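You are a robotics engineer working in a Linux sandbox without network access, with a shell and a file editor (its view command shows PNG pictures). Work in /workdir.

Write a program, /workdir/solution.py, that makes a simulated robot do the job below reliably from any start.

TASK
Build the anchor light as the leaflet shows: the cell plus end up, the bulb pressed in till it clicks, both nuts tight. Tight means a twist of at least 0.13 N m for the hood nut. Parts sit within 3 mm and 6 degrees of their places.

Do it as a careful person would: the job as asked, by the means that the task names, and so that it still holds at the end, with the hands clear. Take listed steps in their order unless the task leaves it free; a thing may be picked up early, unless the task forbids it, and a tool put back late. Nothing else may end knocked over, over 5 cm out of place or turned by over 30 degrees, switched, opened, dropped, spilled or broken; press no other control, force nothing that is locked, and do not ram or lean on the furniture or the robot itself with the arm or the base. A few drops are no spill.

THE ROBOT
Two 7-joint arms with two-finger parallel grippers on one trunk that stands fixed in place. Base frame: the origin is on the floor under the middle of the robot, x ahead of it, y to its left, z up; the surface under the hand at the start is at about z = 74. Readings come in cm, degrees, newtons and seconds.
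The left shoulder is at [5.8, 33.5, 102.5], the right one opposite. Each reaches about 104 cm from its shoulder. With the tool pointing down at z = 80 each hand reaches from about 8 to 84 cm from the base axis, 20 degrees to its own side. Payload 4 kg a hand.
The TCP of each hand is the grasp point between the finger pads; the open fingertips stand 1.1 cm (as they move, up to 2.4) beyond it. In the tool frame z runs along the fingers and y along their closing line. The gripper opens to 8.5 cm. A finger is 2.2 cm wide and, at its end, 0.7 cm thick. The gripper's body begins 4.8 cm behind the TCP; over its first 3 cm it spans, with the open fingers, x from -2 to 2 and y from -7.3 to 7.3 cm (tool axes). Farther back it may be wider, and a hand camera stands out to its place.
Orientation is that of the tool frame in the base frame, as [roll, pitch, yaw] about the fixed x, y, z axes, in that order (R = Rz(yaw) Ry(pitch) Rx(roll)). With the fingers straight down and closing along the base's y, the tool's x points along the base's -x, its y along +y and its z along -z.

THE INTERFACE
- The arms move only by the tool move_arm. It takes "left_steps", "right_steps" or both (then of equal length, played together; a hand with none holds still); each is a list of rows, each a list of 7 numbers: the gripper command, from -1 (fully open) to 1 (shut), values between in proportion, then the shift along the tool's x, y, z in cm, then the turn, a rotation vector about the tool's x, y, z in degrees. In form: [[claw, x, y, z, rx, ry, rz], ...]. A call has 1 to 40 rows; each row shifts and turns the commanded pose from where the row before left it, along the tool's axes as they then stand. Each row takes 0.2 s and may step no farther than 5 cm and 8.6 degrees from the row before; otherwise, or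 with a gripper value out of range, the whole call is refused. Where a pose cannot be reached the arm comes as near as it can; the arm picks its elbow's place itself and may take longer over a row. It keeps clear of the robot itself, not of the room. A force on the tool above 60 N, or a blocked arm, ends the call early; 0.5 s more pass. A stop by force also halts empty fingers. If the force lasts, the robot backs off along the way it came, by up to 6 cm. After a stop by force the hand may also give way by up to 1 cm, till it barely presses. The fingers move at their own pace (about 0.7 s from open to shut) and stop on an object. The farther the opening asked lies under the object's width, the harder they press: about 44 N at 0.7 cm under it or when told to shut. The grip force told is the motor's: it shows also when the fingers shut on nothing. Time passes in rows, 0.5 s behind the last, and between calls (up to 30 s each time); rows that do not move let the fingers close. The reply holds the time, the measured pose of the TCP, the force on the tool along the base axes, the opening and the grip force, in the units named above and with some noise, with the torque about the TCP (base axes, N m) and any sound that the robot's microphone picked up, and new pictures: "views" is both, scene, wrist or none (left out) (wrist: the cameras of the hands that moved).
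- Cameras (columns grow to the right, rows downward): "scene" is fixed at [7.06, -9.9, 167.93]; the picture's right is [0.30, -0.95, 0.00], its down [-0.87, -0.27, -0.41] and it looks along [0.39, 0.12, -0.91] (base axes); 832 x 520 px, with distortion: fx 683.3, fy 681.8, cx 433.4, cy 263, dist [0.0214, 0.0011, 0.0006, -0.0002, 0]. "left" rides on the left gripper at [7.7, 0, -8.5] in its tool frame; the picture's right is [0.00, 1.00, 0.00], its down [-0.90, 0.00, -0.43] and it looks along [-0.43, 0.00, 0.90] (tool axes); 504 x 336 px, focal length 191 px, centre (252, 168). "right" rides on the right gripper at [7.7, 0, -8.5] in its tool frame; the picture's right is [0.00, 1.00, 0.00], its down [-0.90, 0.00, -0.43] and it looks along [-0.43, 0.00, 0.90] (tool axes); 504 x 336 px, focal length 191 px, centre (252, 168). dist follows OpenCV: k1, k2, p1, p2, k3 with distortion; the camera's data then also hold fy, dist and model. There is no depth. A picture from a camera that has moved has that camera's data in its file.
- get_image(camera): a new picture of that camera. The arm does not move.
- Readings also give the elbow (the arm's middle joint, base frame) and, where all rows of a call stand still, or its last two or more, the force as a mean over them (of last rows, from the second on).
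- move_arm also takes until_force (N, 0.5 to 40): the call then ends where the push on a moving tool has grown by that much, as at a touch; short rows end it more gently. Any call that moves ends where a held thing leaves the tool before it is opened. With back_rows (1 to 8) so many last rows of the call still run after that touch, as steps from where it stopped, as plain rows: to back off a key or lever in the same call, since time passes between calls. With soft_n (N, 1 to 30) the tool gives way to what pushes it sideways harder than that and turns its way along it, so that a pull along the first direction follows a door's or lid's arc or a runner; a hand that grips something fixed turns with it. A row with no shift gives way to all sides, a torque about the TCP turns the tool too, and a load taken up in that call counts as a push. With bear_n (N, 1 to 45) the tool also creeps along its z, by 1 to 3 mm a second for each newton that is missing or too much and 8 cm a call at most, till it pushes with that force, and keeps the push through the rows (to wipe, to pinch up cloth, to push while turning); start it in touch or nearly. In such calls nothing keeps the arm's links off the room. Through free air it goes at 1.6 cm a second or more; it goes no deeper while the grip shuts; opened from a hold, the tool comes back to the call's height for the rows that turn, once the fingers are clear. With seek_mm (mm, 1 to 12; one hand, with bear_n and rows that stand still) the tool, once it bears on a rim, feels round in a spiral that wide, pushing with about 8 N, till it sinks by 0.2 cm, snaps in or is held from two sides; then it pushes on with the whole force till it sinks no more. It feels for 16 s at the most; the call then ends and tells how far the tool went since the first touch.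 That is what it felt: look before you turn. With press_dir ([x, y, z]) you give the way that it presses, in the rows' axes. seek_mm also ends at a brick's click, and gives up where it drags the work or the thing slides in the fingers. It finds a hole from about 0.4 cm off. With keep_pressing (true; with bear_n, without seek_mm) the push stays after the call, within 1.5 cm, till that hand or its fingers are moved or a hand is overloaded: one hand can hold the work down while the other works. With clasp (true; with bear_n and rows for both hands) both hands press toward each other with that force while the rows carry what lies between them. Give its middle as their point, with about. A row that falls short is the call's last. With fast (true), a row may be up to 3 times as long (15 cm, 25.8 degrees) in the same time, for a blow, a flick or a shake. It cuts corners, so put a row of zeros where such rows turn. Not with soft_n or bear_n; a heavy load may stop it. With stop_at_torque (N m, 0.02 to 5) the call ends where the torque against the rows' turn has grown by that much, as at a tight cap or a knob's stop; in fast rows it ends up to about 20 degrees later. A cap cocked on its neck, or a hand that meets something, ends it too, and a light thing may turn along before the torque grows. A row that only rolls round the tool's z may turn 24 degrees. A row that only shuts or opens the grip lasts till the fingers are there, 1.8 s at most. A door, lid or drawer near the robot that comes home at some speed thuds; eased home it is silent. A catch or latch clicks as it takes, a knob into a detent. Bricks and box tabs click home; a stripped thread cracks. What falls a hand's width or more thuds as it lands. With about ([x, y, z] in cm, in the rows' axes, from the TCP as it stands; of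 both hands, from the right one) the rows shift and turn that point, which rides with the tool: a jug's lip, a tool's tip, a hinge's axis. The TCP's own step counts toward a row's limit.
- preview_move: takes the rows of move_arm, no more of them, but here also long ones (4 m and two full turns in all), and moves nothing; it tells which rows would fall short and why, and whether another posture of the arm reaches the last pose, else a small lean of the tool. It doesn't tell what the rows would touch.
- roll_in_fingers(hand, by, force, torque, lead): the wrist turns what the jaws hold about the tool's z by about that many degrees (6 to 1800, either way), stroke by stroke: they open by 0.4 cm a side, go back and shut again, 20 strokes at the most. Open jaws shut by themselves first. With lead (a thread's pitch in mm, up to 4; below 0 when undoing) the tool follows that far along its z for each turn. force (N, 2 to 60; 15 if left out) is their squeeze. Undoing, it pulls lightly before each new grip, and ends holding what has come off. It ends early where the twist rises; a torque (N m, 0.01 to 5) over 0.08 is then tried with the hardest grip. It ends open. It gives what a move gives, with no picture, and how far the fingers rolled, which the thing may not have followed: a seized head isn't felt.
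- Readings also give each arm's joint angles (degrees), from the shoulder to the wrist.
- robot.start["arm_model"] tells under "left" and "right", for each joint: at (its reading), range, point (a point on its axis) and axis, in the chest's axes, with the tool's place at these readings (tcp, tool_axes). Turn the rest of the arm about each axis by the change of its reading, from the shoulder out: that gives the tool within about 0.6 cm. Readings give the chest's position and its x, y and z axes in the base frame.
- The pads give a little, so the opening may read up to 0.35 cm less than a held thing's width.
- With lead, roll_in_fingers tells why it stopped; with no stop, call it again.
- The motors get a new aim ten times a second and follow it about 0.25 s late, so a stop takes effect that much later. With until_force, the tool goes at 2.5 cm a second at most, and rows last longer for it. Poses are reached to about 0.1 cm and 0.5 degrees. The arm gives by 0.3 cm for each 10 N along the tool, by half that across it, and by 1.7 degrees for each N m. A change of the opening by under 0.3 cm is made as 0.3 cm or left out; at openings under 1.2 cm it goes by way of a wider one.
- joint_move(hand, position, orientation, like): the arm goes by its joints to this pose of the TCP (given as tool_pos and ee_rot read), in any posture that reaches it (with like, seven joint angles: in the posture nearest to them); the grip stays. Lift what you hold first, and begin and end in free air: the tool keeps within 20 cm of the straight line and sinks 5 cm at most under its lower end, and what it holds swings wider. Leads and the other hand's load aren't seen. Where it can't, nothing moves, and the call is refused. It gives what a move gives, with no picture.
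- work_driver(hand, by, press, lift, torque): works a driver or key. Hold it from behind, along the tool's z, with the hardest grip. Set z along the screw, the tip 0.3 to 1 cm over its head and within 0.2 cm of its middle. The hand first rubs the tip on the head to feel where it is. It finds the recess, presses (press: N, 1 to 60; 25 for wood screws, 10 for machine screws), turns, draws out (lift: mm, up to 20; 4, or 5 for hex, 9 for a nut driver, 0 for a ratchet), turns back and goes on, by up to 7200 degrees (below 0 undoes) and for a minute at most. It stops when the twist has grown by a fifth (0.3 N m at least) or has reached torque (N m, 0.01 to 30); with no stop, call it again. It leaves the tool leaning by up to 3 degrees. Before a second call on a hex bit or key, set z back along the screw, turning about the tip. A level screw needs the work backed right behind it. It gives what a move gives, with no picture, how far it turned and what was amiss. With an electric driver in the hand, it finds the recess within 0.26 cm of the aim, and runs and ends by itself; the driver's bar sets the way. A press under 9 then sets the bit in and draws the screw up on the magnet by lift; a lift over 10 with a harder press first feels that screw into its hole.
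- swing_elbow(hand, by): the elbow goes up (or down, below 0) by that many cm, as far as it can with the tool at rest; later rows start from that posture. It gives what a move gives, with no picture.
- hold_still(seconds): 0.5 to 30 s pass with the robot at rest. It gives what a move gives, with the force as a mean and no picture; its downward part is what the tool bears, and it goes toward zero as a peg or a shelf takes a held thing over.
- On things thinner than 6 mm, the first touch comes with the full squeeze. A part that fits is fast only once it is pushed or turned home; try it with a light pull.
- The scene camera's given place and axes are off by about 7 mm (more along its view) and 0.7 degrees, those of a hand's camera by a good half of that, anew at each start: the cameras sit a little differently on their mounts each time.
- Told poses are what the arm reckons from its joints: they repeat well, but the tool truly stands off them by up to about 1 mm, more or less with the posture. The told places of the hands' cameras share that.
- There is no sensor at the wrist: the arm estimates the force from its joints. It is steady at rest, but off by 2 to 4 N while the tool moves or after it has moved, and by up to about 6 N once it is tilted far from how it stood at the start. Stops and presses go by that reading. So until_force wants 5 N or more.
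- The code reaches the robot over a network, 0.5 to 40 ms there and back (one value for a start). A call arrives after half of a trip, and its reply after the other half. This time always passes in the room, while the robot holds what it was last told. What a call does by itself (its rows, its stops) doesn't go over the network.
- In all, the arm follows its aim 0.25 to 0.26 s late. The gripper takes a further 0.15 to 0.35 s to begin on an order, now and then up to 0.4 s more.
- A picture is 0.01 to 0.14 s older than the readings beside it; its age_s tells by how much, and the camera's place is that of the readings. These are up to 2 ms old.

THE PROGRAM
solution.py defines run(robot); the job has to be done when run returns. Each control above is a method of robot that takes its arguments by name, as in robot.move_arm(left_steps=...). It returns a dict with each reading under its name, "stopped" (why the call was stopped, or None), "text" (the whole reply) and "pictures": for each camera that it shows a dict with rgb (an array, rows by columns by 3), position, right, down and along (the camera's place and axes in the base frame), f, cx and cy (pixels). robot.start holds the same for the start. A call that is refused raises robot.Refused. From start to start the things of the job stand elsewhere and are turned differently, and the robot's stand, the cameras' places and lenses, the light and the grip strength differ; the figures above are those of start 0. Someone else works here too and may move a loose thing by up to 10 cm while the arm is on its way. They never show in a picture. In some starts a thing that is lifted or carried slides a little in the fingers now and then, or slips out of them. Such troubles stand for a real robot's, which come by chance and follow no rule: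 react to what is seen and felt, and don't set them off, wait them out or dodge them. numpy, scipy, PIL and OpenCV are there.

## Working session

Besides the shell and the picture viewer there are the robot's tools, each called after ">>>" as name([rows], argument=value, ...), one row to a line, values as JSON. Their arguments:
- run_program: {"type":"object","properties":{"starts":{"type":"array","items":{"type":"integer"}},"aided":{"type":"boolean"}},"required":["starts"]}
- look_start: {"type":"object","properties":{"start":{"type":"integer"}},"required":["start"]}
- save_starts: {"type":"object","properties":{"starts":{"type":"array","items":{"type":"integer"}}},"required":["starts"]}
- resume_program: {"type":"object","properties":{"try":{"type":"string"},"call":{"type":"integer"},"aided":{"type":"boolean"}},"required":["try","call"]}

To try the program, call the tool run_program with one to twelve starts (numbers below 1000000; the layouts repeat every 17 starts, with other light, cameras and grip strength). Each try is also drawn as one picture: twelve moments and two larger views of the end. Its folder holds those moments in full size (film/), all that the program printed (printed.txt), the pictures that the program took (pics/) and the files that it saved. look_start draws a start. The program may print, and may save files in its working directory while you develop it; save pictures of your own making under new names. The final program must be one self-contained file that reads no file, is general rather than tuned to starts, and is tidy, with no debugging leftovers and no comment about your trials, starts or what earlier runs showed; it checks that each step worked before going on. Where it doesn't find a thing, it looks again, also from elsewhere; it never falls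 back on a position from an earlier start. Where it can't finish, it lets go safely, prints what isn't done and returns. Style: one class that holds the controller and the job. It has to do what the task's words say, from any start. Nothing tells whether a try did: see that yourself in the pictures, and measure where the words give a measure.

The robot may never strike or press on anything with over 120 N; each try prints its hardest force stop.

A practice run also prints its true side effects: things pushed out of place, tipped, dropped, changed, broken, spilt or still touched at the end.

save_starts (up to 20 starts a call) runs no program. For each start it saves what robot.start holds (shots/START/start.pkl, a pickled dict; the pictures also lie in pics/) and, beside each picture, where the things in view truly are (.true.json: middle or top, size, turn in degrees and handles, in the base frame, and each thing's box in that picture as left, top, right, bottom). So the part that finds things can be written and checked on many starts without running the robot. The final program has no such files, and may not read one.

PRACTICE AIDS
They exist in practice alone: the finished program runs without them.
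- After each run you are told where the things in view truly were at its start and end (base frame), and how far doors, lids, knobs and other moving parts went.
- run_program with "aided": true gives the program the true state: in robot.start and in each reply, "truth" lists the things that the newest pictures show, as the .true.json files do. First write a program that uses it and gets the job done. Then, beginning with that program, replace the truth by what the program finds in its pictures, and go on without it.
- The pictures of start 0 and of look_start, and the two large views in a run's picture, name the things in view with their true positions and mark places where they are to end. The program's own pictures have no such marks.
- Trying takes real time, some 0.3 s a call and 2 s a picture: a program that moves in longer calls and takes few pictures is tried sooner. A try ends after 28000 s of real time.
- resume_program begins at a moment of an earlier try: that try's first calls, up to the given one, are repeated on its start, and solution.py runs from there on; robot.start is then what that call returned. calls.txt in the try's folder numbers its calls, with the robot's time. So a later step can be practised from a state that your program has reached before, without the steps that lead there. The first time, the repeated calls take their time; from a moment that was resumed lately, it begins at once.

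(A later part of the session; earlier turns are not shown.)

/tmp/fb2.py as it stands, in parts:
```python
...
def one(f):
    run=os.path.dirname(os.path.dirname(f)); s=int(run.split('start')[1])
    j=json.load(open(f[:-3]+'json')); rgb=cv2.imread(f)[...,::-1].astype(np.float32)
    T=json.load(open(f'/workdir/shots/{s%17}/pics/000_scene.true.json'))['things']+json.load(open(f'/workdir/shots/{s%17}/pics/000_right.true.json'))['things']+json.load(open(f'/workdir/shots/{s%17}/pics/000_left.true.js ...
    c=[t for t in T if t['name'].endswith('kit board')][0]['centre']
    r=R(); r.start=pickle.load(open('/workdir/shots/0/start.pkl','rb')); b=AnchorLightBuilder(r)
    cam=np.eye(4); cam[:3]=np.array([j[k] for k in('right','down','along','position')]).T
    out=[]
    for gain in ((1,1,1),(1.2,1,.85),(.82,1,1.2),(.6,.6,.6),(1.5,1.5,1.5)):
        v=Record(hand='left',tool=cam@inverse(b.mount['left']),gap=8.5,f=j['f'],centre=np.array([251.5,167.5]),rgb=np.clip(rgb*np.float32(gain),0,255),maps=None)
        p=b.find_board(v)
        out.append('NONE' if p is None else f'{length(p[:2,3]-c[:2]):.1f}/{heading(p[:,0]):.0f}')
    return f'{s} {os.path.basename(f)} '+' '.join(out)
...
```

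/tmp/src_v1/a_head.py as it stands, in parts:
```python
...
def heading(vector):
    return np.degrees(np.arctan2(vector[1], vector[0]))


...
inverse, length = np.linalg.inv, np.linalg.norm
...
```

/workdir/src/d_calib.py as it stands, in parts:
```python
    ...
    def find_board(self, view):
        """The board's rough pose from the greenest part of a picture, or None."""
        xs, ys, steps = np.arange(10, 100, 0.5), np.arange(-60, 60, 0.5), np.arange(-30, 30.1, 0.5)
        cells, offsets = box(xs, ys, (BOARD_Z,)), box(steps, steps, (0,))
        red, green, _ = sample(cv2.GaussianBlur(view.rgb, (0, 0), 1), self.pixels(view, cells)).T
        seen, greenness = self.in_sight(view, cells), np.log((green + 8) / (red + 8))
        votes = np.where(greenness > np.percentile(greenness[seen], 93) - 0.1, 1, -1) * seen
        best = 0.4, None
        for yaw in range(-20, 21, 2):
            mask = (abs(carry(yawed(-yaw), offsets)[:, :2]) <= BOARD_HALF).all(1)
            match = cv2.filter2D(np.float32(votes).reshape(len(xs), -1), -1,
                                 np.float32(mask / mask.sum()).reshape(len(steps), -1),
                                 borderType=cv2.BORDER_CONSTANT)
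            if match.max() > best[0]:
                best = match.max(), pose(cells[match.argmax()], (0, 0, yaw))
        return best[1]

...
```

```bash
cd /workdir && cat src/e_find.py src/g_plan.py
```

```text
    # ------------------------------------------------------------------------ finding things

    def maps(self, view):
        if view.maps is None:
            view.maps = picture_maps(view.rgb, BOARD_RGB / self.green[view.hand])
        return view.maps

    def others(self, thing):
        return [other for other in self.things if other is not thing]

    def sighting(self, thing, view):
        """The edges and painted points of a thing that a view shows, in the base frame."""
        eye = carry(inverse(thing.pose), self.camera(view)[:3, 3])
        points, steps, faces = features(thing.name, eye)
        paints = np.array([paint for paint, face in faces for _ in face])
        everything = carry(thing.pose, np.vstack([points] + [face for _, face in faces]))
        seen = self.in_sight(view, everything, self.others(thing))
        edge, face = seen[:len(points)], seen[len(points):]
        return Record(points=everything[:len(points)][edge], faces=everything[len(points):][face],
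                      steps=steps[edge] @ thing.pose[:3, :3].T, paints=paints[face])

    def likeness(self, thing, views, offsets=np.zeros((1, 3))):
        """How well the views show a thing's edges and paints (up to 1), for some shifts of it."""
        sums, counts = np.zeros((3, len(offsets))), np.array([15.0, 5.0, 5.0])
        for view in views:
            seen, maps = self.sighting(thing, view), self.maps(view)
            _, normals, lengths = self.across(view, seen.points, seen.steps)
            pixels = self.pixels(view, seen.points + offsets[:, None])
            sums[0] += agreement(maps.grain, pixels, normals) @ lengths
            counts[0] += lengths.sum()
            for paint in set(seen.paints):
                pixels = self.pixels(view, seen.faces[seen.paints == paint] + offsets[:, None])
                sums[1 + (paint == 'none')] += sample(maps.paints[paint], pixels).sum(1)
                counts[1 + (paint == 'none')] += pixels.shape[1]
        result = (np.array([0.55, 0.3, 0.15]) / counts) @ sums
        if thing.name == 'nut':
            if not is_round('nut', thing.pose):
                result += 0.25 * self.knurl(thing, views, offsets)
            place = carry(inverse(self.board), centre(thing))[:2]
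            if (abs(place - LETTERS) < LETTERS_HALF).all():
                result -= 0.1       # the white letters look somewhat like a nut
        return result

    def knurl(self, nut, views, offsets):
        """How well the fine lines on a lying nut run along its axis, for some shifts of it."""
        head, total, count = SHAPES['nut'][1], np.zeros(len(offsets)), 3
        for view in views:
            eye = carry(inverse(nut.pose), self.camera(view)[:3, 3])
            facing = (abs(head.steps[:, 2]) > 0.3) & (head.left @ unit(eye) > 0.7)
            points = carry(nut.pose, head.points[facing])
            points = points[self.in_sight(view, points, self.others(nut))]
            _, normals, _ = self.across(view, points, nut.pose[:3, 2])
            pixels = self.pixels(view, points + offsets[:, None]) + 0.5
            total += agreement(self.maps(view).fine, pixels, normals).sum(1)
            count += len(points)
        return total / count

    def fit(self, things, views, slack, frame):
        """Moves some things, as one, so that their edges lie on those in the views.

        slack tells how far they may be expected to move and turn along and about a frame's axes.
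        """
        values = np.zeros(6)
        places = [inverse(frame) @ thing.pose for thing in things]
        for reach in (1.8, 1.4, 1.2, 1, 1, 0.8, 0.8):
            rows, wanted = [np.diag(1 / np.array(slack))], [-values / slack]
            for thing, view in product(things, views):
                seen = self.sighting(thing, view)
                pixels, normals, lengths = self.across(view, seen.points, seen.steps)
                offsets, clarity = nearest_edge(self.maps(view), pixels, normals, reach)
                weights = clarity * np.sqrt(np.minimum(lengths, 3) / (1 + (offsets / reach) ** 2))
                arms = np.radians(seen.points - frame[:3, 3])
                ways = [*frame[:3, :3].T, *[np.cross(axis, arms) for axis in frame[:3, :3].T]]
                rates = [((self.pixels(view, seen.points + 0.01 * way) - pixels) * normals).sum(1)
                         for way in ways]
                rows.append(np.array(rates).T * 100 * weights[:, None])
                wanted.append(1.4 * offsets * weights)
            values += np.linalg.lstsq(np.vstack(rows), np.concatenate(wanted), rcond=None)[0]
            for thing, place in zip(things, places):
                thing.pose = frame @ pose(values[:3], values[3:]) @ place

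    def resting(self, name, place, tilt, yaw):
        """The pose in which a part rests over a place, perhaps leaning on the board's edge."""
        above = pose((place[0], place[1], 0))
        turned = yawed(yaw) @ pitched(tilt) @ pose((0, 0, -HEIGHTS[name] / 2))
        corners = [piece.corners for piece in SHAPES[name]]
        points = carry(turned, np.vstack([CLOUDS[name], *corners]))
        points[:, 2] = self.ground(carry(above, points)) - points[:, 2]
        planes = ConvexHull(points).equations
        planes = planes[planes[:, 2] > 0.05]
        heights = -planes[:, 3] / planes[:, 2]
        lean = np.degrees(np.cross((0, 0, 1), planes[heights.argmin(), :3]))
        if not 4 < length(lean) < 25 or tilt == 90 and abs(lean @ turned[:3, 2]) > 4:
            return shifted(above, z=heights.min()) @ turned
        return shifted(above, z=heights.min()) @ pose(turn=lean) @ turned

    def settle(self, part, views):
        """Fits a resting part to the views; returns its likeness, or 0 if its place is taken.

        Only the board's fixtures may reach into it, as a peg does under the hollow lens.
        """
        level = min(abs(tilt_of(part) - tilt) for tilt in (0, 90, 180)) < 3
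        shifts = box(*[np.linspace(-0.4, 0.4, 9)] * 2, (0,))
        part.pose = shifted(part.pose, *shifts[self.likeness(part, views, shifts).argmax()])
        slack = np.array(LEVEL if level else LEANING)
        if is_round(part.name, part.pose):
            slack[5] = 0.01
        self.fit([part], views, slack, pose(centre(part)))
        for other in self.others(part):
            inward = 0.0 if other.name == 'fixtures' else overlap(other, part)
            if max(inward, overlap(part, other)) > 0.35:
                return 0.0
        return self.likeness(part, views)[0]

    def spots(self, part, views, around, radius):
        """The places, the best first, where the views show most of a part's paint."""
        facts, steps = PARTS[part.name], np.arange(-radius, radius + 0.1, 0.4)
        cells = box(steps + around[0], steps + around[1], (0,))
        cells[:, 2] = self.ground(cells) + facts.level
        total, count = np.zeros(len(cells)), np.full(len(cells), 0.7)
        on_table = carry(inverse(self.board), cells)[:, 0] > TABLE_FRONT
        for view in views:
            free = np.pad(np.ones(np.array(view.rgb.shape[:2]) - 2, np.float32), 1)
            for frame, shape in self.screens(view, self.others(part)):
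                for piece in shape:
                    corners = self.pixels(view, carry(frame, piece.corners)).clip(-2000, 2000)
                    cv2.fillConvexPoly(free, cv2.convexHull(corners.round().astype(np.int32)), 0)
            pixels, eye = self.pixels(view, cells), self.camera(view)[:3, 3]
            behind = eye + (cells - eye) * (eye[2] - TABLE_Z) / (eye[2] - cells[:, 2:])
            off_leaflet = carry(inverse(self.board), behind)[:, 0] < LEAFLET_FOOT
            weights = sample(free, pixels) * on_table * off_leaflet
            total += weights * sample(self.maps(view).paints[facts.paint], pixels)
            count += weights
        heat, size = (total / count).reshape(len(steps), -1), RADII[part.name] / 0.4
        heat = (cv2.GaussianBlur(heat, (0, 0), 0.6 * size)
                - 0.8 * cv2.GaussianBlur(heat, (0, 0), 1.5 * size))
        peaks = np.flatnonzero((heat == cv2.dilate(heat, np.ones((7, 7))))
                               & (heat > max(0.03, 0.3 * heat.max())))
        return cells[peaks[np.argsort(-heat.flat[peaks])][:8]]

    def search(self, part, views, around, radius):
        """Gives a part the pose near a place that the views bear out best; returns its likeness."""
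        def trial(near, place, tilt, yaw, step, count):
            shifts = box(*[step * np.arange(-count, count + 1)] * 2, (0,))
            shifts[:, 2] = self.ground(place + shifts) - self.ground(place)
            part.pose = self.resting(part.name, place, tilt, yaw)
            scores = self.likeness(part, near, shifts)
            return Record(score=scores.max(), place=place + shifts[scores.argmax()], tilt=tilt,
                          yaw=yaw, near=near)

        guesses, fits = [], [Record(score=0.0, pose=part.pose)]
        for spot in [centre(part), *self.spots(part, views, around, radius)]:
            near = [view for view in views if self.in_sight(view, spot[None], self.others(part))[0]]
            near = sorted(near, key=lambda view: length(self.camera(view)[:3, 3] - spot))[:4]
            for tilt in PARTS[part.name].tilts:
                reach = 14 if part.name == 'lens' and tilt == 0 else 5
                guesses += [trial(near, spot, tilt, yaw, 0.25, reach)
                            for yaw in directions(part.name, tilt)]
        guesses.sort(key=lambda guess: -guess.score)
        for guess in guesses[:5] + list({guess.tilt: guess for guess in guesses[::-1]}.values()):
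            turns = (0,) if is_round(part.name, pitched(guess.tilt)) else (-8, -4, 0, 4, 8)
            guess = max((trial(guess.near, guess.place, guess.tilt, guess.yaw + turn, 0.1, 4)
                         for turn in turns), key=lambda guess: guess.score)
            part.pose = self.resting(part.name, guess.place, guess.tilt, guess.yaw)
            fits.append(Record(score=self.settle(part, guess.near), pose=part.pose))
        best = max(fits, key=lambda fit: fit.score)
        part.pose = best.pose
        return best.score

    # ------------------------------------------------------------------------------ planning

    def seats(self, part, hand):
        """The poses in which a part is seated; a nut's are those from which a hand can screw it."""
        seat = self.light[0].pose @ pose((0, 0, PARTS[part.name].seat))
        if part.name != 'nut':
            return stances(part.name, [seat])
        yaw = 90 * SIDE[hand] - 90 + STROKE / 2
        seats = [seat @ pose((x, 0, 0), (0, 0, yaw)) for x in (-ROD, ROD)]
        return [seat for seat in seats
                if all(length(thing.pose[:3, 3] - seat[:3, 3]) > 2 for thing in self.light)]

    def free_places(self, part, tilt):
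        """Poses in which a part can rest at the emptiest places on the board."""
        obstacles = self.obstacles(part)[:, :2]

        def merit(place):
            place = carry(self.board, place)[:2]
            free = min(length(obstacles - place, axis=1).min(), 7)
            return free - 0.02 * length(place - centre(part)[:2])

        places = sorted(box((-9, -4.5, 0, 4.5, 9), (-18, -15, -12, 12, 15, 18), (0,)), key=merit)
        yaws = range(30, 151, 30) if tilt or part.name in EARED else (0,)
        return [self.resting(part.name, carry(self.board, place), tilt, yaw * np.sign(place[1]))
                for place, yaw in product(places[-5:], yaws)]

    def ranked(self, hand, part, hold, choices, plays=(1.2, 0.7), least=(0.1, 0.5)):
        """The best few of some poses of a part for a hand that holds it so, or comes to do so.

        Each comes with a cost and with the opening, by one of the plays wider than the part, at
        which the fingers and the rest of the hand have the least room that is asked for.
        """
        width, obstacles, best = hold.width, self.obstacles(part), []
        options = [Record(pose=choice, tool=choice @ hold.tool) for choice in choices]
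        options = [option for option in options if option.tool[2, 2] < -0.3]
        for option in options:
            option.cost = (strain(hand, option.tool) + strain(hand, shifted(option.tool, z=12))
                           + 4 * (1 + option.tool[2, 2]) ** 2)
        for option in sorted(options, key=lambda option: option.cost):
            if option.cost >= (best[2].cost if len(best) > 2 else np.inf):
                break
            shut = self.room(hand_shape(width), [option.tool], obstacles)
            column = [shifted(option.tool, z=z) for z in (0, 1, 2.5, 4.5, 7, 10, 14)]
            for play in plays if shut.min() > least[0] else ():
                opened = self.room(hand_shape(round(width + play, 1)), column, obstacles)
                fingers, body = np.split(np.minimum(shut, opened), [2])
                if fingers.min() > least[0] and body.min() > least[1]:
                    squeeze = np.r_[np.maximum(1.2 - fingers, 0), ROOMY - body]
                    cost = option.cost + 1.5 * (plays[0] - play) + 2 * squeeze @ squeeze
                    best.append(Record(pose=option.pose, tool=option.tool, cost=cost,
                                       opening=width + play))
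            best.sort(key=lambda option: option.cost)
        return best[:3]

    def picks(self, part, frame, ways, least):
        """The plans, the cheapest first, that take a part from a pose to the ends of some ways."""
        poses = stances(part.name, [frame])
        plans = [Record(hand=way.hand, hold=way.hold, seats=way.seats, start=start, end=end)
                 for way in ways if way.ends
                 for start in self.ranked(way.hand, part, way.hold, poses, (2.2, 1.1, 0.5), least)
                 for end in way.ends]
        return sorted(plans, key=cost_of)[:15]

    def plans(self, part, least):
        """Yields plans to pick a part up, with some least room, and to take it on; the best first.

        It goes to its seat if one hold will do for both. Otherwise it is first stood up at a free
        place or, failing that, laid down there, in a pose from which it gets on well.
        """
        grips = list(product(SIDE, holds(part.name)))
        ways = [Record(hand=hand, hold=hold, seats=True,
                       ends=self.ranked(hand, part, hold, self.seats(part, hand)))
                for hand, hold in grips if hold.seats]
        yield from self.picks(part, part.pose, ways, least)
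        for tilt in (0, 90):
            onward = [plan for place in self.free_places(part, tilt)
                      for plan in self.picks(part, place, ways, least)[:1]]
            onward.sort(key=cost_of)
            poses = stances(part.name, [plan.start.pose for plan in onward[:8]])
            relays = [Record(hand=hand, hold=hold, seats=False,
                             ends=self.ranked(hand, part, hold, poses)) for hand, hold in grips]
            yield from self.picks(part, part.pose, relays, least)
            ways += relays

    def plan(self, part):
        """The best plan for a part that an arm can follow; a narrow one if there is no other."""
        for least in ((0.45, 0.9), (0.2, 0.5)):
            for plan in self.plans(part, least):
                stops = product((plan.start.tool, plan.end.tool), (14, 0, 14))
                if self.reachable(plan.hand, *[shifted(tool, z=z) for tool, z in stops]):
                    return plan
        raise RuntimeError(f'no hand can get at the {part.name}')
```

```bash
cd /workdir && cat src/h_job.py; cat dev/mk.sh dev/lg.sh dev/tail.py /tmp/fb.py
```

```text
    # ------------------------------------------------------------------------ handling parts

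    def in_fingers(self, part):
        return (self.readings[part.hand + '_gripper_force'] > 6
                and abs(self.gap(part.hand) - part.hold.width) < 0.45)

    def check_grip(self, part):
        if not self.in_fingers(part):
            raise RuntimeError(f'the {part.name} is not in the fingers')

    def pick(self, part, plan):
        """Takes a last look at a part from just above it, grips it and lifts it."""
        hand = part.hand = plan.hand
        part.pose, part.hold = plan.start.pose, plan.hold
        self.opening[hand], last = plan.start.opening, centre(part)
        self.travel(hand, shifted(plan.start.tool, z=4))
        likeness = self.settle(part, [self.look(hand)])
        tool = part.pose @ plan.hold.tool
        room = self.room(self.outline(hand), [tool], self.obstacles(part)).min()
        if likeness < PLAUSIBLE or length(centre(part) - last) > 0.45 or room < 0.05:
            raise RuntimeError(f'the {part.name} has been moved')
        self.move(hand, shifted(tool, z=3))
        if self.lower(hand, tool, 0.4, 8) > 0.3:
            raise RuntimeError(f'the fingers met something beside the {part.name}')
        part.in_hand = inverse(self.tool(hand)) @ part.pose
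        part.in_hand[1, 3] = inverse(plan.hold.tool)[1, 3]
        self.grip(hand, plan.hold.width - PARTS[part.name].squeeze)
        self.check_grip(part)
        self.held = part
        self.lift(hand, 7)
        self.check_grip(part)

    def aim(self, part, goal, height):
        """Carries the held part over a goal and sees there how it sits in the fingers."""
        self.travel(part.hand, shifted(goal, z=height) @ inverse(part.in_hand))
        return self.watch(part)

    def watch(self, part):
        """Sees how the held part sits in the fingers, in which it may have slid or turned."""
        view, guesses = self.look(part.hand), []
        self.check_grip(part)
        slides = box((0,), (0,), np.linspace(-1.2, 1.2, 25))
        doubt = np.where(abs(slides[:, 2]) > 0.05, 0.07 + 0.06 * abs(slides[:, 2]), 0)
        for spin in range(-30, 31, 3) if part.name in EARED else (0,):
            part.pose = view.tool @ part.in_hand @ yawed(spin)
            scores = self.likeness(part, [view], slides) - doubt
            guesses.append((scores.max(), shifted(part.pose, *slides[scores.argmax()])))
        part.pose = max(guesses, key=lambda guess: guess[0])[1]
        self.fit([part], [view], IN_HAND, view.tool @ pose((0, 0, fingertip(view.gap) - 0.7)))
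        part.in_hand = inverse(view.tool) @ part.pose
        return view

    def release(self, part, opening):
        self.held = None
        self.grip(part.hand, opening)
        self.lift(part.hand, 5)

    def put_down(self, part, end):
        """Sets the held part down on the board."""
        self.aim(part, end.pose, 3)
        tool = end.pose @ inverse(part.in_hand)
        self.move(part.hand, shifted(tool, z=2))
        self.lower(part.hand, shifted(tool, z=-0.4), 0.2, 6)
        part.pose = end.pose
        self.release(part, end.opening)

    def seat(self, part, end):
        """Lowers the held part into its place on the light; feels for the way in if it catches."""
        hand, base, facts = part.hand, self.light[0], PARTS[part.name]
        place, hover = inverse(base.pose) @ end.pose, facts.entry + 1.5
        for _ in range(3):
            view = self.aim(part, base.pose @ place, hover)
            self.fit(self.light, [view], NESTED, pose(centre(base)))
            goal = base.pose @ place
            tool = goal @ inverse(part.in_hand)
            if self.room(hand_shape(part.hold.width)[2:], [tool], self.obstacles()).min() < 0.1:
                raise RuntimeError(f'the {part.name} sits too askew in the fingers')
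            self.move(hand, *[shifted(tool, z=facts.entry + 0.8)] * 2)
            deep = shifted(tool, z=-0.8)
            if all(self.lower(hand, deep, 0.25, force) > 0.8 + facts.margin for force in (7, 9)):
                self.bear(hand, 12, seek_mm=3)
                self.lower(hand, shifted(self.tool(hand), z=-facts.entry - 0.8), 0.25, 7)
                self.watch(part)
            self.check_grip(part)
            if self.snapped or abs((self.tool(hand) @ part.in_hand - goal)[2, 3]) < facts.margin:
                part.pose = goal
                return
            self.lift(hand, tool[2, 3] + hover - self.tool(hand)[2, 3])
        raise RuntimeError(f'the {part.name} does not go into its place')

    def bear(self, hand, force, **options):
        """Presses straight down, from where the tool is, with a force."""
        tool = self.tool(hand)
        self.call('move_arm', **{hand + '_steps': self.rows(hand, [tool] * 6, 1, 1)},
                  bear_n=force, press_dir=(-tool[2, :3]).tolist(), **options)

    def confirm(self, part):
        """Looks whether a part that was let go at its seat is there, if need be from elsewhere."""
        def seen(views):
            shifts = box(*[(-0.1, 0, 0.1)] * 3)
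            down, up = (self.likeness(part, views, shifts + (0, 0, z)).max() for z in (0, 1.2))
            return down > max(PLAUSIBLE, up - 0.05)

        if not seen([self.look(part.hand)]) and not seen(self.inspect(part)):
            raise RuntimeError(f'the {part.name} is not seen in its place')

    def recover(self):
        """Sets down what is still held and takes the hands up and away from the work."""
        part = self.held
        if part is not None and self.in_fingers(part):
            places = stances(part.name, self.free_places(part, 0) + self.free_places(part, 90))
            for end in self.ranked(part.hand, part, part.hold, places)[:1]:
                self.put_down(part, end)
        self.held = None
        for hand in SIDE:
            if self.tool(hand)[2, 3] < 100:
                self.grip(hand, min(self.gap(hand) + 1.0, FULL_GAP))
                self.lift(hand, 6)

    # ------------------------------------------------------------------------------- the job

    def install(self, part):
        """Gets a part to its seat, starting afresh whenever something goes wrong."""
        troubles = []
        for _ in range(12):
            try:
                if troubles:
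                    self.recover()
                self.locate(part)
                plan = self.plan(part)
                self.pick(part, plan)
                if not plan.seats:
                    self.put_down(part, plan.end)
                    continue
                self.seat(part, plan.end)
                if part.name == 'nut':
                    self.start_thread(part)
                self.release(part, plan.end.opening)
                self.confirm(part)
                self.light.append(part)
                return
            except RuntimeError as trouble:
                print(f'Trouble: {trouble}.')
                troubles.append(str(trouble))
                if troubles.count(str(trouble)) > 3:
                    break
        raise RuntimeError(f'the {part.name} could not be put in place')

    def press(self, bulb):
        """Pushes the bulb down with the shut fingertips, harder and harder, till it clicks."""
        hand = bulb.hand
        tool = (pose(carry(bulb.pose, (0, 0, HEIGHTS['bulb'] + fingertip(0))))
                @ yawed(heading(self.light[0].pose[:, 0]) - 90 + 90 * SIDE[hand]) @ DOWN)
        self.opening[hand] = 0.0
        self.travel(hand, shifted(tool, z=2))
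        self.lower(hand, shifted(tool, z=-0.8), 0.2, 6)
        touch = self.tool(hand)
        for force in (15, 22, 30, 38, 45, 45):
            if not self.snapped:
                self.bear(hand, force)
        if not self.snapped:
            self.move(hand, touch)
            self.move(hand, shifted(touch, z=-1.6), step=0.1)
        self.lift(hand, 6)
        if not self.snapped:
            raise RuntimeError('the bulb has not clicked')

    def spin(self, nut, strokes):
        """Runs a nut down its rod, or up it with strokes below 0; tells whether it came to bear.

        The stroke lies across the line of the rods, where the knob leaves the fingers room.
        """
        hand, shut = nut.hand, nut.hold.width - PARTS['nut'].squeeze
        there, back = (shut, AJAR) if strokes > 0 else (AJAR, shut)
        for _ in range(0, abs(strokes), 3):
            rows, last = [], self.tool(hand)
            for _ in range(3):
                nut.pose = shifted(nut.pose, z=-np.sign(strokes) * PITCH * STROKE / 360)
                start = nut.pose @ nut.hold.tool
                rows += [row(there), *[row(there, yawed(STROKE / 4))] * 4, row(there),
                         row(back), *[row(back, yawed(-STROKE / 4))] * 4,
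                         row(back, inverse(last) @ start)]
                last = start
            guard = {'stop_at_torque': TWIST + 0.1} if strokes > 0 else {}
            if self.call('move_arm', **{hand + '_steps': rows + [row(shut)]}, **guard)['stopped']:
                return True
            self.check_grip(nut)
        return False

    def regrip(self, nut, phase=0.0):
        """Takes a new grip on a nut, with full force and some degrees into the stroke."""
        self.grip(nut.hand, AJAR)
        self.move(nut.hand, *[nut.pose @ nut.hold.tool @ yawed(phase)] * 2)
        self.grip(nut.hand, 0.0)
        self.check_grip(nut)

    def start_thread(self, nut):
        """Screws a nut down to just over the hood, which one tight nut alone would tip.

        A nut that jams on the way is taken off again.
        """
        self.held = None
        for strokes in range(3, 19, 3):
            if self.spin(nut, 3):
                self.regrip(nut)
                if self.spin(nut, 3):
                    self.regrip(nut)
                    self.spin(nut, -strokes - 6)
                    self.held = nut
                    self.lift(nut.hand, 4)
                    raise RuntimeError('the nut jams on its thread')

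    def twist(self, nut):
        """Turns a nut till it stands the full twist twice running; returns how far that was."""
        hand, phase, total, stands = nut.hand, 0.0, 0.0, 0
        for _ in range(14):
            self.regrip(nut, phase)
            start = self.tool(hand)
            reply = self.move(hand, start @ yawed(STROKE - phase), stop_at_torque=TWIST)
            turned = turn_of(inverse(start) @ self.tool(hand))[2]
            phase, total = (phase + turned) % FLAT, total + turned
            stands = stands + 1 if reply['stopped'] and turned < 9 else 0
            if stands == 2:
                return total
        raise RuntimeError('a nut does not get tight')

    def tighten(self, nuts):
        """Tightens the nuts by turns, till the work on one has left the other tight."""
        for count, nut in enumerate(nuts[::-1] * 3):
            self.opening[nut.hand] = AJAR
            self.travel(nut.hand, nut.pose @ nut.hold.tool)
            if count < 2:
                self.spin(nut, 9)
            turned = self.twist(nut)
            self.release(nut, AJAR)
            if count >= 2 and turned < FLAT:
                return
        raise RuntimeError('the nuts do not stay tight')

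    def build(self):
        """Does the job; where it cannot go on it lets go safely and tells what is left."""
        left = [f'putting in the {name}' for name in ORDER] + ['tightening the nuts']
        try:
            for hand in sorted(SIDE, key=lambda hand: -SIDE[hand] * self.tool(hand)[1, 3]):
                self.park(hand)
            parts = self.take_stock()
            for part in parts:
                self.snapped = False
                self.install(part)
                if part.name == 'bulb':
                    self.press(part)
                left.pop(0)
            self.tighten(parts[-2:])
            print('The anchor light is built.')
        except (RuntimeError, LookupError, ValueError) as trouble:
            print(f'Stopping: {trouble}. Not done: {", ".join(left)}.')
        for step in (self.recover, partial(self.park, 'left'), partial(self.park, 'right')):
            try:
                step()
            except RuntimeError as trouble:
                print(f'Trouble in clearing the hands: {trouble}.')


def run(robot):
    AnchorLightBuilder(robot).build()
#!/bin/sh
cd /workdir; if [ "$1" = final ]; then cat src/*.py > solution.py; else cat src/*.py dev/tail.py $1 > solution.py; fi; python3 -c "import ast;ast.parse(open('solution.py').read())"
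#!/bin/sh
sed 's/stopped in row/row/; s/(left hand)://; s/(right hand)://; s/the force on the tool changed.*\[/force [/; s/move_arm //; s/stop_at_torque/tq/; s/until_force/uf/; s/ \[\]$//; s/  */ /g' | cut -c1-${1:-190}


# ---- development logging
import pickle, sys, time, traceback
np.set_printoptions(precision=2,suppress=True,linewidth=220)
LOG=open('log.txt','w'); VIEWS=[]; TRUTH={}; NC=[0]
def log(*a): LOG.write(' '.join(map(str,a))+'\n'); LOG.flush()
def tr(thing):
    c=[t for t in TRUTH.get('last',[]) if t['name'].split()[-1]==thing.name]
    if not c or thing.pose is None: return ''
    t=min(c,key=lambda t:length(centre(thing)-t['centre']))
    return f"err {centre(thing)-t['centre']} tilt {tilt_of(thing):.0f}/{t['tilt']}"+(f" yaw {wrap(2*(heading(thing.pose[:,0])-t['yaw']))/2:.1f}" if thing.name in('base','deck','hood') else '')
_print=print
def print(*a): _print(*a); log('TROUBLE' if a[0].startswith('Trouble') else 'SAY',*a)
class Dev(AnchorLightBuilder):
    def call(self,control,**a):
        r=super().call(control,**a); NC[0]+=1
        h=a.get('hand') or ('left' if 'left_steps' in a else 'right' if 'right_steps' in a else None)
        snd=[l for l in r['text'].splitlines() if 'heard' in l]
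        if h and (r['stopped'] or snd or 'bear_n' in a or 'stop_at_torque' in a or control!='move_arm'):
            log('    ',control,{k:v for k,v in a.items() if 'steps' not in k and k not in('position','orientation','like','press_dir')},h,self.tool(h)[:3,3],'F',r[h+'_force'],'Tz',r[h+'_torque'][2],'g',self.gap(h),'t',r['time'],'|',(r['stopped'] or '')[:75],snd)
        return r
    def look(self,hand):
        self.call('hold_still',seconds=0.5); r=self.robot.get_image(camera=hand); p=r['pictures'][hand]; TRUTH['last']=r.get('truth') or []
        v=Record(hand=hand,tool=self.tool(hand),gap=self.gap(hand),f=p['f'],centre=np.array([p['cx'],p['cy']])-.5,rgb=p['rgb'].astype(np.float32),maps=None)
        VIEWS.append(dict(hand=hand,tool=v.tool,gap=v.gap,png=cv2.imencode('.png',p['rgb'])[1],truth=TRUTH['last'],tag=traceback.extract_stack()[-2].name,time=self.readings['time'],
            things=[(t.name,t.pose.copy(),getattr(t,'in_hand',None) if t is self.held else None,any(t is s for s in self.light)) for t in self.things]))
        return v
    def search(self,part,views,around,radius):
        t0=time.time(); s=super().search(part,views,around,radius); log(f'  search {part.name} r{radius} v{len(VIEWS)-1} {s:.2f}',centre(part),f'tilt {tilt_of(part):.0f}',tr(part),f'{time.time()-t0:.1f}s'); return s
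    def settle(self,part,views):
        s=super().settle(part,views)
        if traceback.extract_stack()[-2].name!='search': log(f'  settle {part.name} v{len(VIEWS)-1} {s:.2f}',centre(part),tr(part))
        return s
    def fit(self,things,views,slack,axes):
        before=things[0].pose.copy(); c0=centre(things[0]); super().fit(things,views,slack,axes); who=traceback.extract_stack()[-2].name
        if who!='settle': log(f'  fit/{who} {things[0].name} v{len(VIEWS)-1} {self.likeness(things[0],views)[0]:.2f} moved',(centre(things[0])-c0)@axes[:3,:3],turn_of(things[0].pose@inverse(before))@axes[:3,:3],tr(things[0]))
    def plan(self,part):
        t0=time.time(); p=super().plan(part)
        d=lambda o:f'{o.tool[:3,3]} lean {np.degrees(np.arccos(min(1,-o.tool[2,2]))):.0f} yaw {swing_twist(p.hand,o.tool)[3]:.0f} cost {o.cost:.1f} open {o.opening:.1f}'
        log(f'PLAN {part.name} {p.hand} seats={p.seats}',d(p.start),'->',d(p.end),f'{time.time()-t0:.1f}s t={self.readings["time"]}'); return p
    def reachable(self,hand,*path):
        r=super().reachable(hand,*path)
        if not r: log('    unreachable',hand,path[-1][:3,3],round(swing_twist(hand,path[-1])[3]))
        return r
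    def check_grip(self,part):
        log('    gap',self.gap(part.hand),self.readings[part.hand+'_gripper_force'],'Tz',self.readings[part.hand+'_torque'][2],'yaw %.0f'%swing_twist(part.hand,self.tool(part.hand))[3]); super().check_grip(part)
    def lower(self,hand,end,step,force):
        r=super().lower(hand,end,step,force)
        if sys._getframe(1).f_code.co_name!='travel': log(f'    lower {r:.2f}',self.tool(hand)[:2,3]-end[:2,3])
        return r
    def likeness(self,thing,views,offsets=np.zeros((1,3))):
        r=super().likeness(thing,views,offsets)
        if sys._getframe(2).f_code.co_name=='seen': log(f'  confirm {thing.name} v{len(VIEWS)-1} {r.max():.2f}',tr(thing))
        return r
    def twist(self,nut):
        r=super().twist(nut); log('  TWIST',round(r),self.readings['time']); return r
    def release(self,part,opening):
        super().release(part,opening)
        if sys._getframe(1).f_code.co_name=='tighten':
            self.look(part.hand); log('  state',' ; '.join(f"{t['name'][-4:]} {t['centre']} y{t['yaw']:.0f} t{t['tilt']}" for t in TRUTH['last'] if t['name'].split()[-1] in('nut','hood','base')))
def run(robot):
    b=Dev(robot)
    try: b.build()
    finally:
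        log('END',b.readings['time'],NC)
        pickle.dump(dict(views=VIEWS,mount=b.mount,green=b.green,board=b.board),open('views.pkl','wb'))
exec(open('/workdir/dev/off.py').read())
for s in sorted(FILES):
    try: setup(s,verbose=True)
    except Exception as e: print(s,'ERR',repr(e))
```

```bash
cd /workdir && cat dev/off.py; sed -i 's/best = 0.4, None/best = 0.25, None/; s/93) - 0.1, 1, -1/93) - 0.12, 1, -1/' src/d_calib.py && cat > /tmp/fb3.py <<'E'
src=open('/tmp/fb2.py').read()
off=open('/workdir/dev/off.py').read()
import glob as _g
exec(src.replace("out.append('NONE' if p is None else f'{length(p[:2,3]-c[:2]):.1f}/{heading(p[:,0]):.0f}')","out.append('NONE' if p is None else f'{length(p[:2,3]-c[:2]):.1f}/{heading(p[:,0]):.0f}')"))
E
OMP_NUM_THREADS=1 python3 /tmp/fb2.py
```

```text
import sys; sys.path.insert(0,'/workdir/dev')
from dat import *
import os
exec(''.join(open('/workdir/src/'+f).read() for f in sorted(os.listdir('/workdir/src')) if f.endswith('.py')))
def mk(v): return Record(hand=v['hand'],tool=v['tool'],gap=v['gap'],f=191.1,centre=np.array([251.5,167.5]),rgb=v['rgb'].astype(np.float32),maps=None,tag=v['tag'],truth=v['truth'])
def fake(mounts):
    b=AnchorLightBuilder.__new__(AnchorLightBuilder); b.mount=dict(mounts); b.green={}; b.board=None; b.things=[]; b.held=None; return b
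def setup(s,verbose=False):
    raw=data(s); V=[mk(v) for v in raw]; b=fake({v['hand']:v['mount'] for v in raw}); c=f'/tmp/cal{s}.pkl'
    if os.path.exists(c) and not verbose: b.mount,b.green,b.board=pickle.load(open(c,'rb')); return b,V
    b.board=b.find_board(V[0]); tb=[t for v in V for t in v.truth if t['name'].endswith('light kit board')][0]['centre']; out=[s,b.board[:2,3]-tb[:2],round(heading(b.board[:,0]))]
    for h,vs in(('left',V[:5]),('right',V[5:10])):
        b.calibrate(h,vs)
    if verbose: print(*out)
    pickle.dump((b.mount,b.green,b.board),open(c,'wb')); return b,V
def truths(views):
    out={}
    for v in views:
        for t in v.truth:
            n=t['name'].split()[-1]
            if n in SHAPES: out[n+(str(np.round(t['centre'][:2],-0).tolist()) if n=='nut' else '')]=t
    return [Record(name=t['name'].split()[-1],t=t,pose=pose(t['centre'])@yawed(t['yaw'])@pose(turn=(t['tilt'],0,0))@pose((0,0,-t['size'][2]/2))) for t in out.values()]
def overlay(b,v,things,c,half=None,size=300):
    u=b.pixels(v,np.array(c,float)); d=length(b.camera(v)[:3,3]-c); half=int(half*191/d); k=size/(2*half)
    M=np.array([[k,0,size/2-k*u[0]],[0,k,size/2-k*u[1]]]); im=cv2.warpAffine(v.rgb,M,(size,size),flags=cv2.INTER_CUBIC); im=(255*(np.clip(im,0,255)/255)**.8).astype(np.uint8)
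    for t in things:
        for p in b.pixels(v,b.sighting(t,v).points)@M[:,:2].T+M[:,2]: cv2.circle(im,(int(p[0]*8),int(p[1]*8)),6,(255,0,0),-1,cv2.LINE_AA,3)
    return im[::-1,::-1]
def load(run):
    import glob
    d=pickle.load(open(glob.glob(f'/workdir/runs/{run}*/views.pkl')[0],'rb')); b=fake(d['mount']); b.green=d['green']; b.board=d['board']; V=[]
    for v in d['views']:
        r=Record(hand=v['hand'],tool=v['tool'],gap=v['gap'],f=191.1,centre=np.array([251.5,167.5]),rgb=cv2.imdecode(v['png'],1).astype(np.float32) if len(d['views'])<120 or len(V)<60 else None,maps=None,tag=v['tag'],truth=v['truth'],time=v['time'])
        r.things=[Record(name=n,pose=(v['tool']@ih if ih is not None else p),held=ih is not None,seated=se) for n,p,ih,se in v['things']]; V.append(r)
    return b,V
def full(b,v,k=1.0):
    b.things=v.things; im=cv2.resize(v.rgb,None,fx=k,fy=k,interpolation=cv2.INTER_CUBIC); im=(255*(np.clip(im,0,255)/255)**.85).astype(np.uint8)
    for t in v.things:
        for p in (b.pixels(v,b.sighting(t,v).points)+.5)*k-.5: cv2.circle(im,(int(p[0]*8),int(p[1]*8)),5,(255,0,0),-1,cv2.LINE_AA,3)
    return im
34 009_left.png 0.0/-2 0.0/-2 0.0/-2 0.5/-2 0.0/-2
35 009_left.png 1.0/-2 1.0/-2 1.0/-2 1.0/-2 0.7/-2
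36 009_left.png 0.5/-2 0.5/-2 0.0/-2 0.0/-2 0.5/-2
37 008_left.png 0.7/-2 0.7/-2 0.7/-2 0.7/-2 0.7/-2
39 009_left.png 0.5/-2 0.5/-2 0.5/-2 0.5/-2 0.5/-2
52 009_left.png 0.5/2 0.5/2 0.5/2 0.5/2 0.5/2
36 009_left.png 0.0/-2 0.0/-2 0.0/-2 0.0/-2 0.0/-2
37 008_left.png 0.7/-2 0.7/-2 0.7/-2 0.7/-2 0.7/-2
46 009_left.png 0.5/2 0.7/-2 0.5/2 0.5/2 0.7/-2
48 009_left.png 0.7/-2 0.7/-2 0.7/-2 0.7/-2 0.7/-2
38 008_left.png 0.0/-2 0.5/-2 0.0/-2 0.0/-2 0.0/-2
40 008_left.png 0.7/-2 0.7/-2 0.5/-2 0.5/-2 0.7/-2
41 009_left.png 0.5/-2 0.5/-2 0.5/-2 0.5/-2 0.5/-2
42 009_left.png 0.7/-2 0.7/-2 0.7/-2 0.7/-2 0.7/-2
43 009_left.png 0.0/-2 0.0/-2 0.0/-2 0.0/-2 0.0/-2
48 009_left.png 0.7/-2 0.7/-2 0.7/-2 0.7/-2 0.7/-2
44 008_left.png 1.1/-2 1.1/-2 1.1/-2 1.1/-2 1.1/-2
45 009_left.png 0.5/-2 0.5/-2 0.5/-2 0.5/-2 0.5/-2
47 009_left.png 0.7/2 0.7/2 0.7/2 0.7/2 0.7/2
49 009_left.png 1.0/-2 1.0/-2 1.0/-2 1.0/-2 1.1/-2
50 009_left.png 0.5/-2 0.5/-2 0.5/-2 0.7/-2 0.5/-2
102 008_left.png 0.5/-2 0.5/-2 0.5/-2 0.5/-2 0.5/-2
103 009_left.png 0.0/-2 0.0/-2 0.0/-2 0.0/-2 0.5/-2
104 008_left.png 0.7/-2 0.7/-2 0.7/-2 0.7/-2 0.7/-2
105 009_left.png 0.0/-2 0.0/-2 0.0/-2 0.0/-2 0.0/-2
106 009_left.png 0.7/-2 0.7/-2 0.7/-2 0.7/-2 0.7/-2
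107 009_left.png 0.7/-2 0.7/-2 0.7/-2 0.5/-2 0.7/-2
108 009_left.png 0.5/-2 0.5/2 0.5/-2 0.5/2 0.7/-2
109 009_left.png 0.5/-2 0.5/-2 0.5/-2 0.5/-2 0.5/-2
110 008_left.png 0.5/-2 0.5/-2 0.5/-2 0.5/-2 29.6/8
111 009_left.png 0.7/2 0.7/2 0.7/2 0.7/2 0.7/2
112 009_left.png 0.5/-2 0.5/-2 0.5/-2 0.5/-2 0.5/-2
113 009_left.png 0.5/-2 0.5/-2 0.5/-2 0.5/-2 0.5/-2
110 012_left.png 0.5/2 0.5/2 0.5/2 0.5/2 0.5/2
110 015_left.png 1.0/-2 1.0/-2 1.0/-2 1.0/-2 36.0/2
110 019_left.png 0.5/-2 0.5/-2 0.5/-2 0.5/-2 34.0/-18
```

```bash
cd /workdir && OMP_NUM_THREADS=1 python3 /tmp/fb.py 2>&1 | tail -20; dev/mk.sh
```

```text
17 [ 0.  -0.5] -2
18 [0. 0.] 2
19 [-0.5  0. ] -2
20 [-0.5 -0.5] -2
21 [-0.5  0. ] -2
22 [ 0. -1.] -2
23 [0. 0.] -2
24 [ 0.  -0.5] -2
25 [0. 0.] -2
26 [0. 0.] -2
27 [-0.5 -0.5] -2
28 [-1. -1.] -2
29 [-0.5 -0.5] -2
30 [-0.5 -0.5] 2
31 [ 0.5 -1. ] -2
32 [ 0.  -0.5] -2
33 [-0.5 -1. ] -2
```

>>> run_program(starts=[110,1097,1039,1032,1099,1056])

```text
start 110: the program ran to its end; ended at 1010 s after 410 calls; force stops 0; side effects: none; picture: runs/038_start110/film.png
truly, at the start (base frame, cm): blue cell middle [35.6, 10.2, 77.9], turned -112.0 degrees; lamp deck middle [45.9, 14.5, 76.9], turned -175.0 degrees; ribbed lens middle [35.8, 1.4, 78.0], turned -105.0 degrees; lamp hood middle [54.9, -12.7, 76.7], turned -151.0 degrees; yellow bulb middle [47.7, 27.3, 74.9], turned 53.0 degrees; hood nut middle [42.5, -31.8, 75.0], turned -167.0 degrees; hood nut middle [41.5, -23.2, 75.9], turned -38.0 degrees; anchor light base middle [46.5, 0.0, 82.4], turned -90.0 degrees; anchor light kit board middle [46.5, 0.0, 74.8], turned -90.0 degrees; anchor light leaflet middle [73.8, 0.6, 87.3], turned -93.0 degrees
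truly, at the end (base frame, cm): lamp deck middle [46.4, -0.1, 81.9], turned 89.0 degrees; ribbed lens middle [46.3, -0.1, 85.2], turned -106.0 degrees; lamp hood middle [46.4, 0.0, 89.6], turned -91.0 degrees; yellow bulb middle [46.4, -0.1, 84.5], turned 178.0 degrees; hood nut middle [46.5, 4.0, 89.7], turned 67.0 degrees; hood nut middle [46.4, -4.2, 89.7], turned 100.0 degrees
Trouble: the nut jams on its thread.
The anchor light is built.

start 1097: the program ran to its end; ended at 882 s after 417 calls; force stops 0; side effects: none; picture: runs/038_start1097/film.png
truly, at the start (base frame, cm): blue cell middle [40.9, 18.5, 77.9], turned -179.0 degrees; lamp deck middle [64.1, 21.9, 76.9], turned 167.0 degrees; ribbed lens middle [43.8, -10.9, 78.0], turned 91.0 degrees; lamp hood middle [64.1, 7.5, 76.7], turned 39.0 degrees; yellow bulb middle [55.5, 28.1, 75.8], turned -62.0 degrees; hood nut middle [47.6, -27.8, 75.0], turned 25.0 degrees; hood nut middle [65.5, -3.1, 75.9], turned 136.0 degrees; anchor light base middle [51.5, 5.0, 82.4], turned -90.0 degrees; anchor light kit board middle [51.5, 5.0, 74.8], turned -90.0 degrees; anchor light leaflet middle [81.0, 5.0, 87.3], turned -90.0 degrees
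truly, at the end (base frame, cm): lamp deck middle [51.6, 5.1, 81.9], turned 89.0 degrees; ribbed lens middle [51.6, 5.1, 85.2], turned 89.0 degrees; lamp hood middle [51.6, 5.1, 89.6], turned 89.0 degrees; hood nut middle [51.5, 1.0, 89.7], turned 25.0 degrees; hood nut middle [51.6, 9.2, 89.7], turned 160.0 degrees
Trouble: the left arm stopped: stopped in row 10 (left hand): the held thing left the tool; the commanded pose is now the measured one.
Trouble: the right arm stopped: stopped in row 6 (right hand): the held thing left the tool; the commanded pose is now the measured one.
The anchor light is built.

start 1039: the program ran to its end; ended at 859 s after 400 calls; force stops 0; side effects: none; picture: runs/038_start1039/film.png
truly, at the start (base frame, cm): blue cell middle [27.1, 0.4, 75.6], turned 90.0 degrees; lamp deck middle [32.6, -18.4, 76.9], turned -95.0 degrees; ribbed lens middle [57.0, -40.7, 77.1], turned 157.0 degrees; lamp hood middle [41.4, -41.7, 75.8], turned 50.0 degrees; yellow bulb middle [48.1, 12.8, 75.8], turned -173.0 degrees; hood nut middle [51.3, -21.8, 75.9], turned 178.0 degrees; hood nut middle [47.0, -18.9, 75.9], turned -151.0 degrees; anchor light base middle [46.5, -10.0, 82.4], turned -90.0 degrees; anchor light leaflet middle [74.5, -8.8, 87.3], turned -88.0 degrees; anchor light kit board middle [46.5, -10.0, 74.8], turned -90.0 degrees
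truly, at the end (base frame, cm): lamp deck middle [46.7, -9.9, 81.9], turned -90.0 degrees; ribbed lens middle [46.6, -9.8, 85.2], turned -173.0 degrees; lamp hood middle [46.6, -9.8, 89.6], turned 89.0 degrees; yellow bulb middle [46.7, -9.9, 84.5], turned 172.0 degrees; hood nut middle [46.6, -14.0, 89.7], turned -37.0 degrees; hood nut middle [46.6, -5.8, 89.7], turned -145.0 degrees
The anchor light is built.

start 1032: the program ran to its end; ended at 824 s after 391 calls; force stops 0; side effects: none; picture: runs/038_start1032/film.png
truly, at the start (base frame, cm): blue cell middle [35.8, 21.3, 77.9], turned 16.0 degrees; lamp deck middle [48.5, 19.0, 76.9], turned 57.0 degrees; ribbed lens middle [49.1, -4.7, 78.0], turned -89.0 degrees; lamp hood middle [32.2, 6.6, 76.7], turned -85.0 degrees; yellow bulb middle [31.3, 32.7, 74.9], turned 135.0 degrees; hood nut middle [53.6, 1.7, 75.9], turned -156.0 degrees; hood nut middle [33.8, -22.4, 75.0], turned 82.0 degrees; anchor light base middle [41.5, 5.0, 82.4], turned -90.0 degrees; anchor light kit board middle [41.5, 5.0, 74.8], turned -90.0 degrees; anchor light leaflet middle [69.2, 5.9, 87.3], turned -89.0 degrees
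truly, at the end (base frame, cm): lamp deck middle [41.6, 5.1, 81.9], turned 90.0 degrees; ribbed lens middle [41.6, 5.1, 85.2], turned -79.0 degrees; lamp hood middle [41.5, 5.1, 89.6], turned -90.0 degrees; hood nut middle [41.5, 9.2, 89.7], turned -108.0 degrees; hood nut middle [41.5, 1.0, 89.7], turned 5.0 degrees
Trouble: the cell has been moved.
The anchor light is built.

start 1099: the program ran to its end; ended at 779 s after 353 calls; force stops 0; side effects: none; picture: runs/038_start1099/film.png
truly, at the start (base frame, cm): blue cell middle [21.6, 21.1, 75.6], turned -88.0 degrees; lamp deck middle [52.2, 21.0, 76.9], turned 161.0 degrees; ribbed lens middle [28.1, 12.7, 78.0], turned -89.0 degrees; lamp hood middle [53.5, -7.4, 76.7], turned -47.0 degrees; yellow bulb middle [39.0, 28.2, 75.8], turned 103.0 degrees; hood nut middle [38.9, -6.4, 75.9], turned 13.0 degrees; hood nut middle [28.1, 1.4, 75.9], turned 35.0 degrees; anchor light base middle [41.5, 10.0, 82.4], turned -90.0 degrees; anchor light kit board middle [41.5, 10.0, 74.8], turned -90.0 degrees; anchor light leaflet middle [71.0, 10.0, 87.3], turned -90.0 degrees
truly, at the end (base frame, cm): lamp deck middle [41.4, 10.0, 81.9], turned 90.0 degrees; ribbed lens middle [41.3, 10.0, 85.2], turned -99.0 degrees; lamp hood middle [41.4, 10.0, 89.6], turned -91.0 degrees; yellow bulb middle [41.4, 10.0, 84.5], turned 180.0 degrees; hood nut middle [41.4, 14.1, 89.7], turned 35.0 degrees; hood nut middle [41.4, 5.9, 89.7], turned -40.0 degrees
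The anchor light is built.

start 1056: the program ran to its end; ended at 1004 s after 483 calls; force stops 0; side effects: none; picture: runs/038_start1056/film.png
truly, at the start (base frame, cm): blue cell middle [27.1, 0.5, 75.6], turned 90.0 degrees; lamp deck middle [32.6, -18.4, 76.9], turned -95.0 degrees; ribbed lens middle [57.0, -40.7, 77.1], turned 157.0 degrees; lamp hood middle [41.4, -41.7, 75.8], turned 50.0 degrees; yellow bulb middle [48.1, 12.8, 75.8], turned -173.0 degrees; hood nut middle [51.3, -21.8, 75.9], turned 178.0 degrees; hood nut middle [47.0, -18.9, 75.9], turned -151.0 degrees; anchor light base middle [46.5, -10.0, 82.4], turned -90.0 degrees; anchor light kit board middle [46.5, -10.0, 74.8], turned -90.0 degrees; anchor light leaflet middle [74.5, -8.8, 87.3], turned -88.0 degrees
truly, at the end (base frame, cm): lamp deck middle [46.5, -9.9, 81.9], turned -91.0 degrees; ribbed lens middle [46.5, -9.9, 85.2], turned -174.0 degrees; lamp hood middle [46.5, -9.9, 89.6], turned 89.0 degrees; yellow bulb middle [46.5, -9.9, 84.5], turned 173.0 degrees; hood nut middle [46.5, -14.0, 89.7], turned -49.0 degrees; hood nut middle [46.6, -5.8, 89.7], turned 50.0 degrees
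Trouble: the right arm stopped: stopped in row 5 (right hand): the held thing left the tool; the commanded pose is now the measured one.
The anchor light is built.
```

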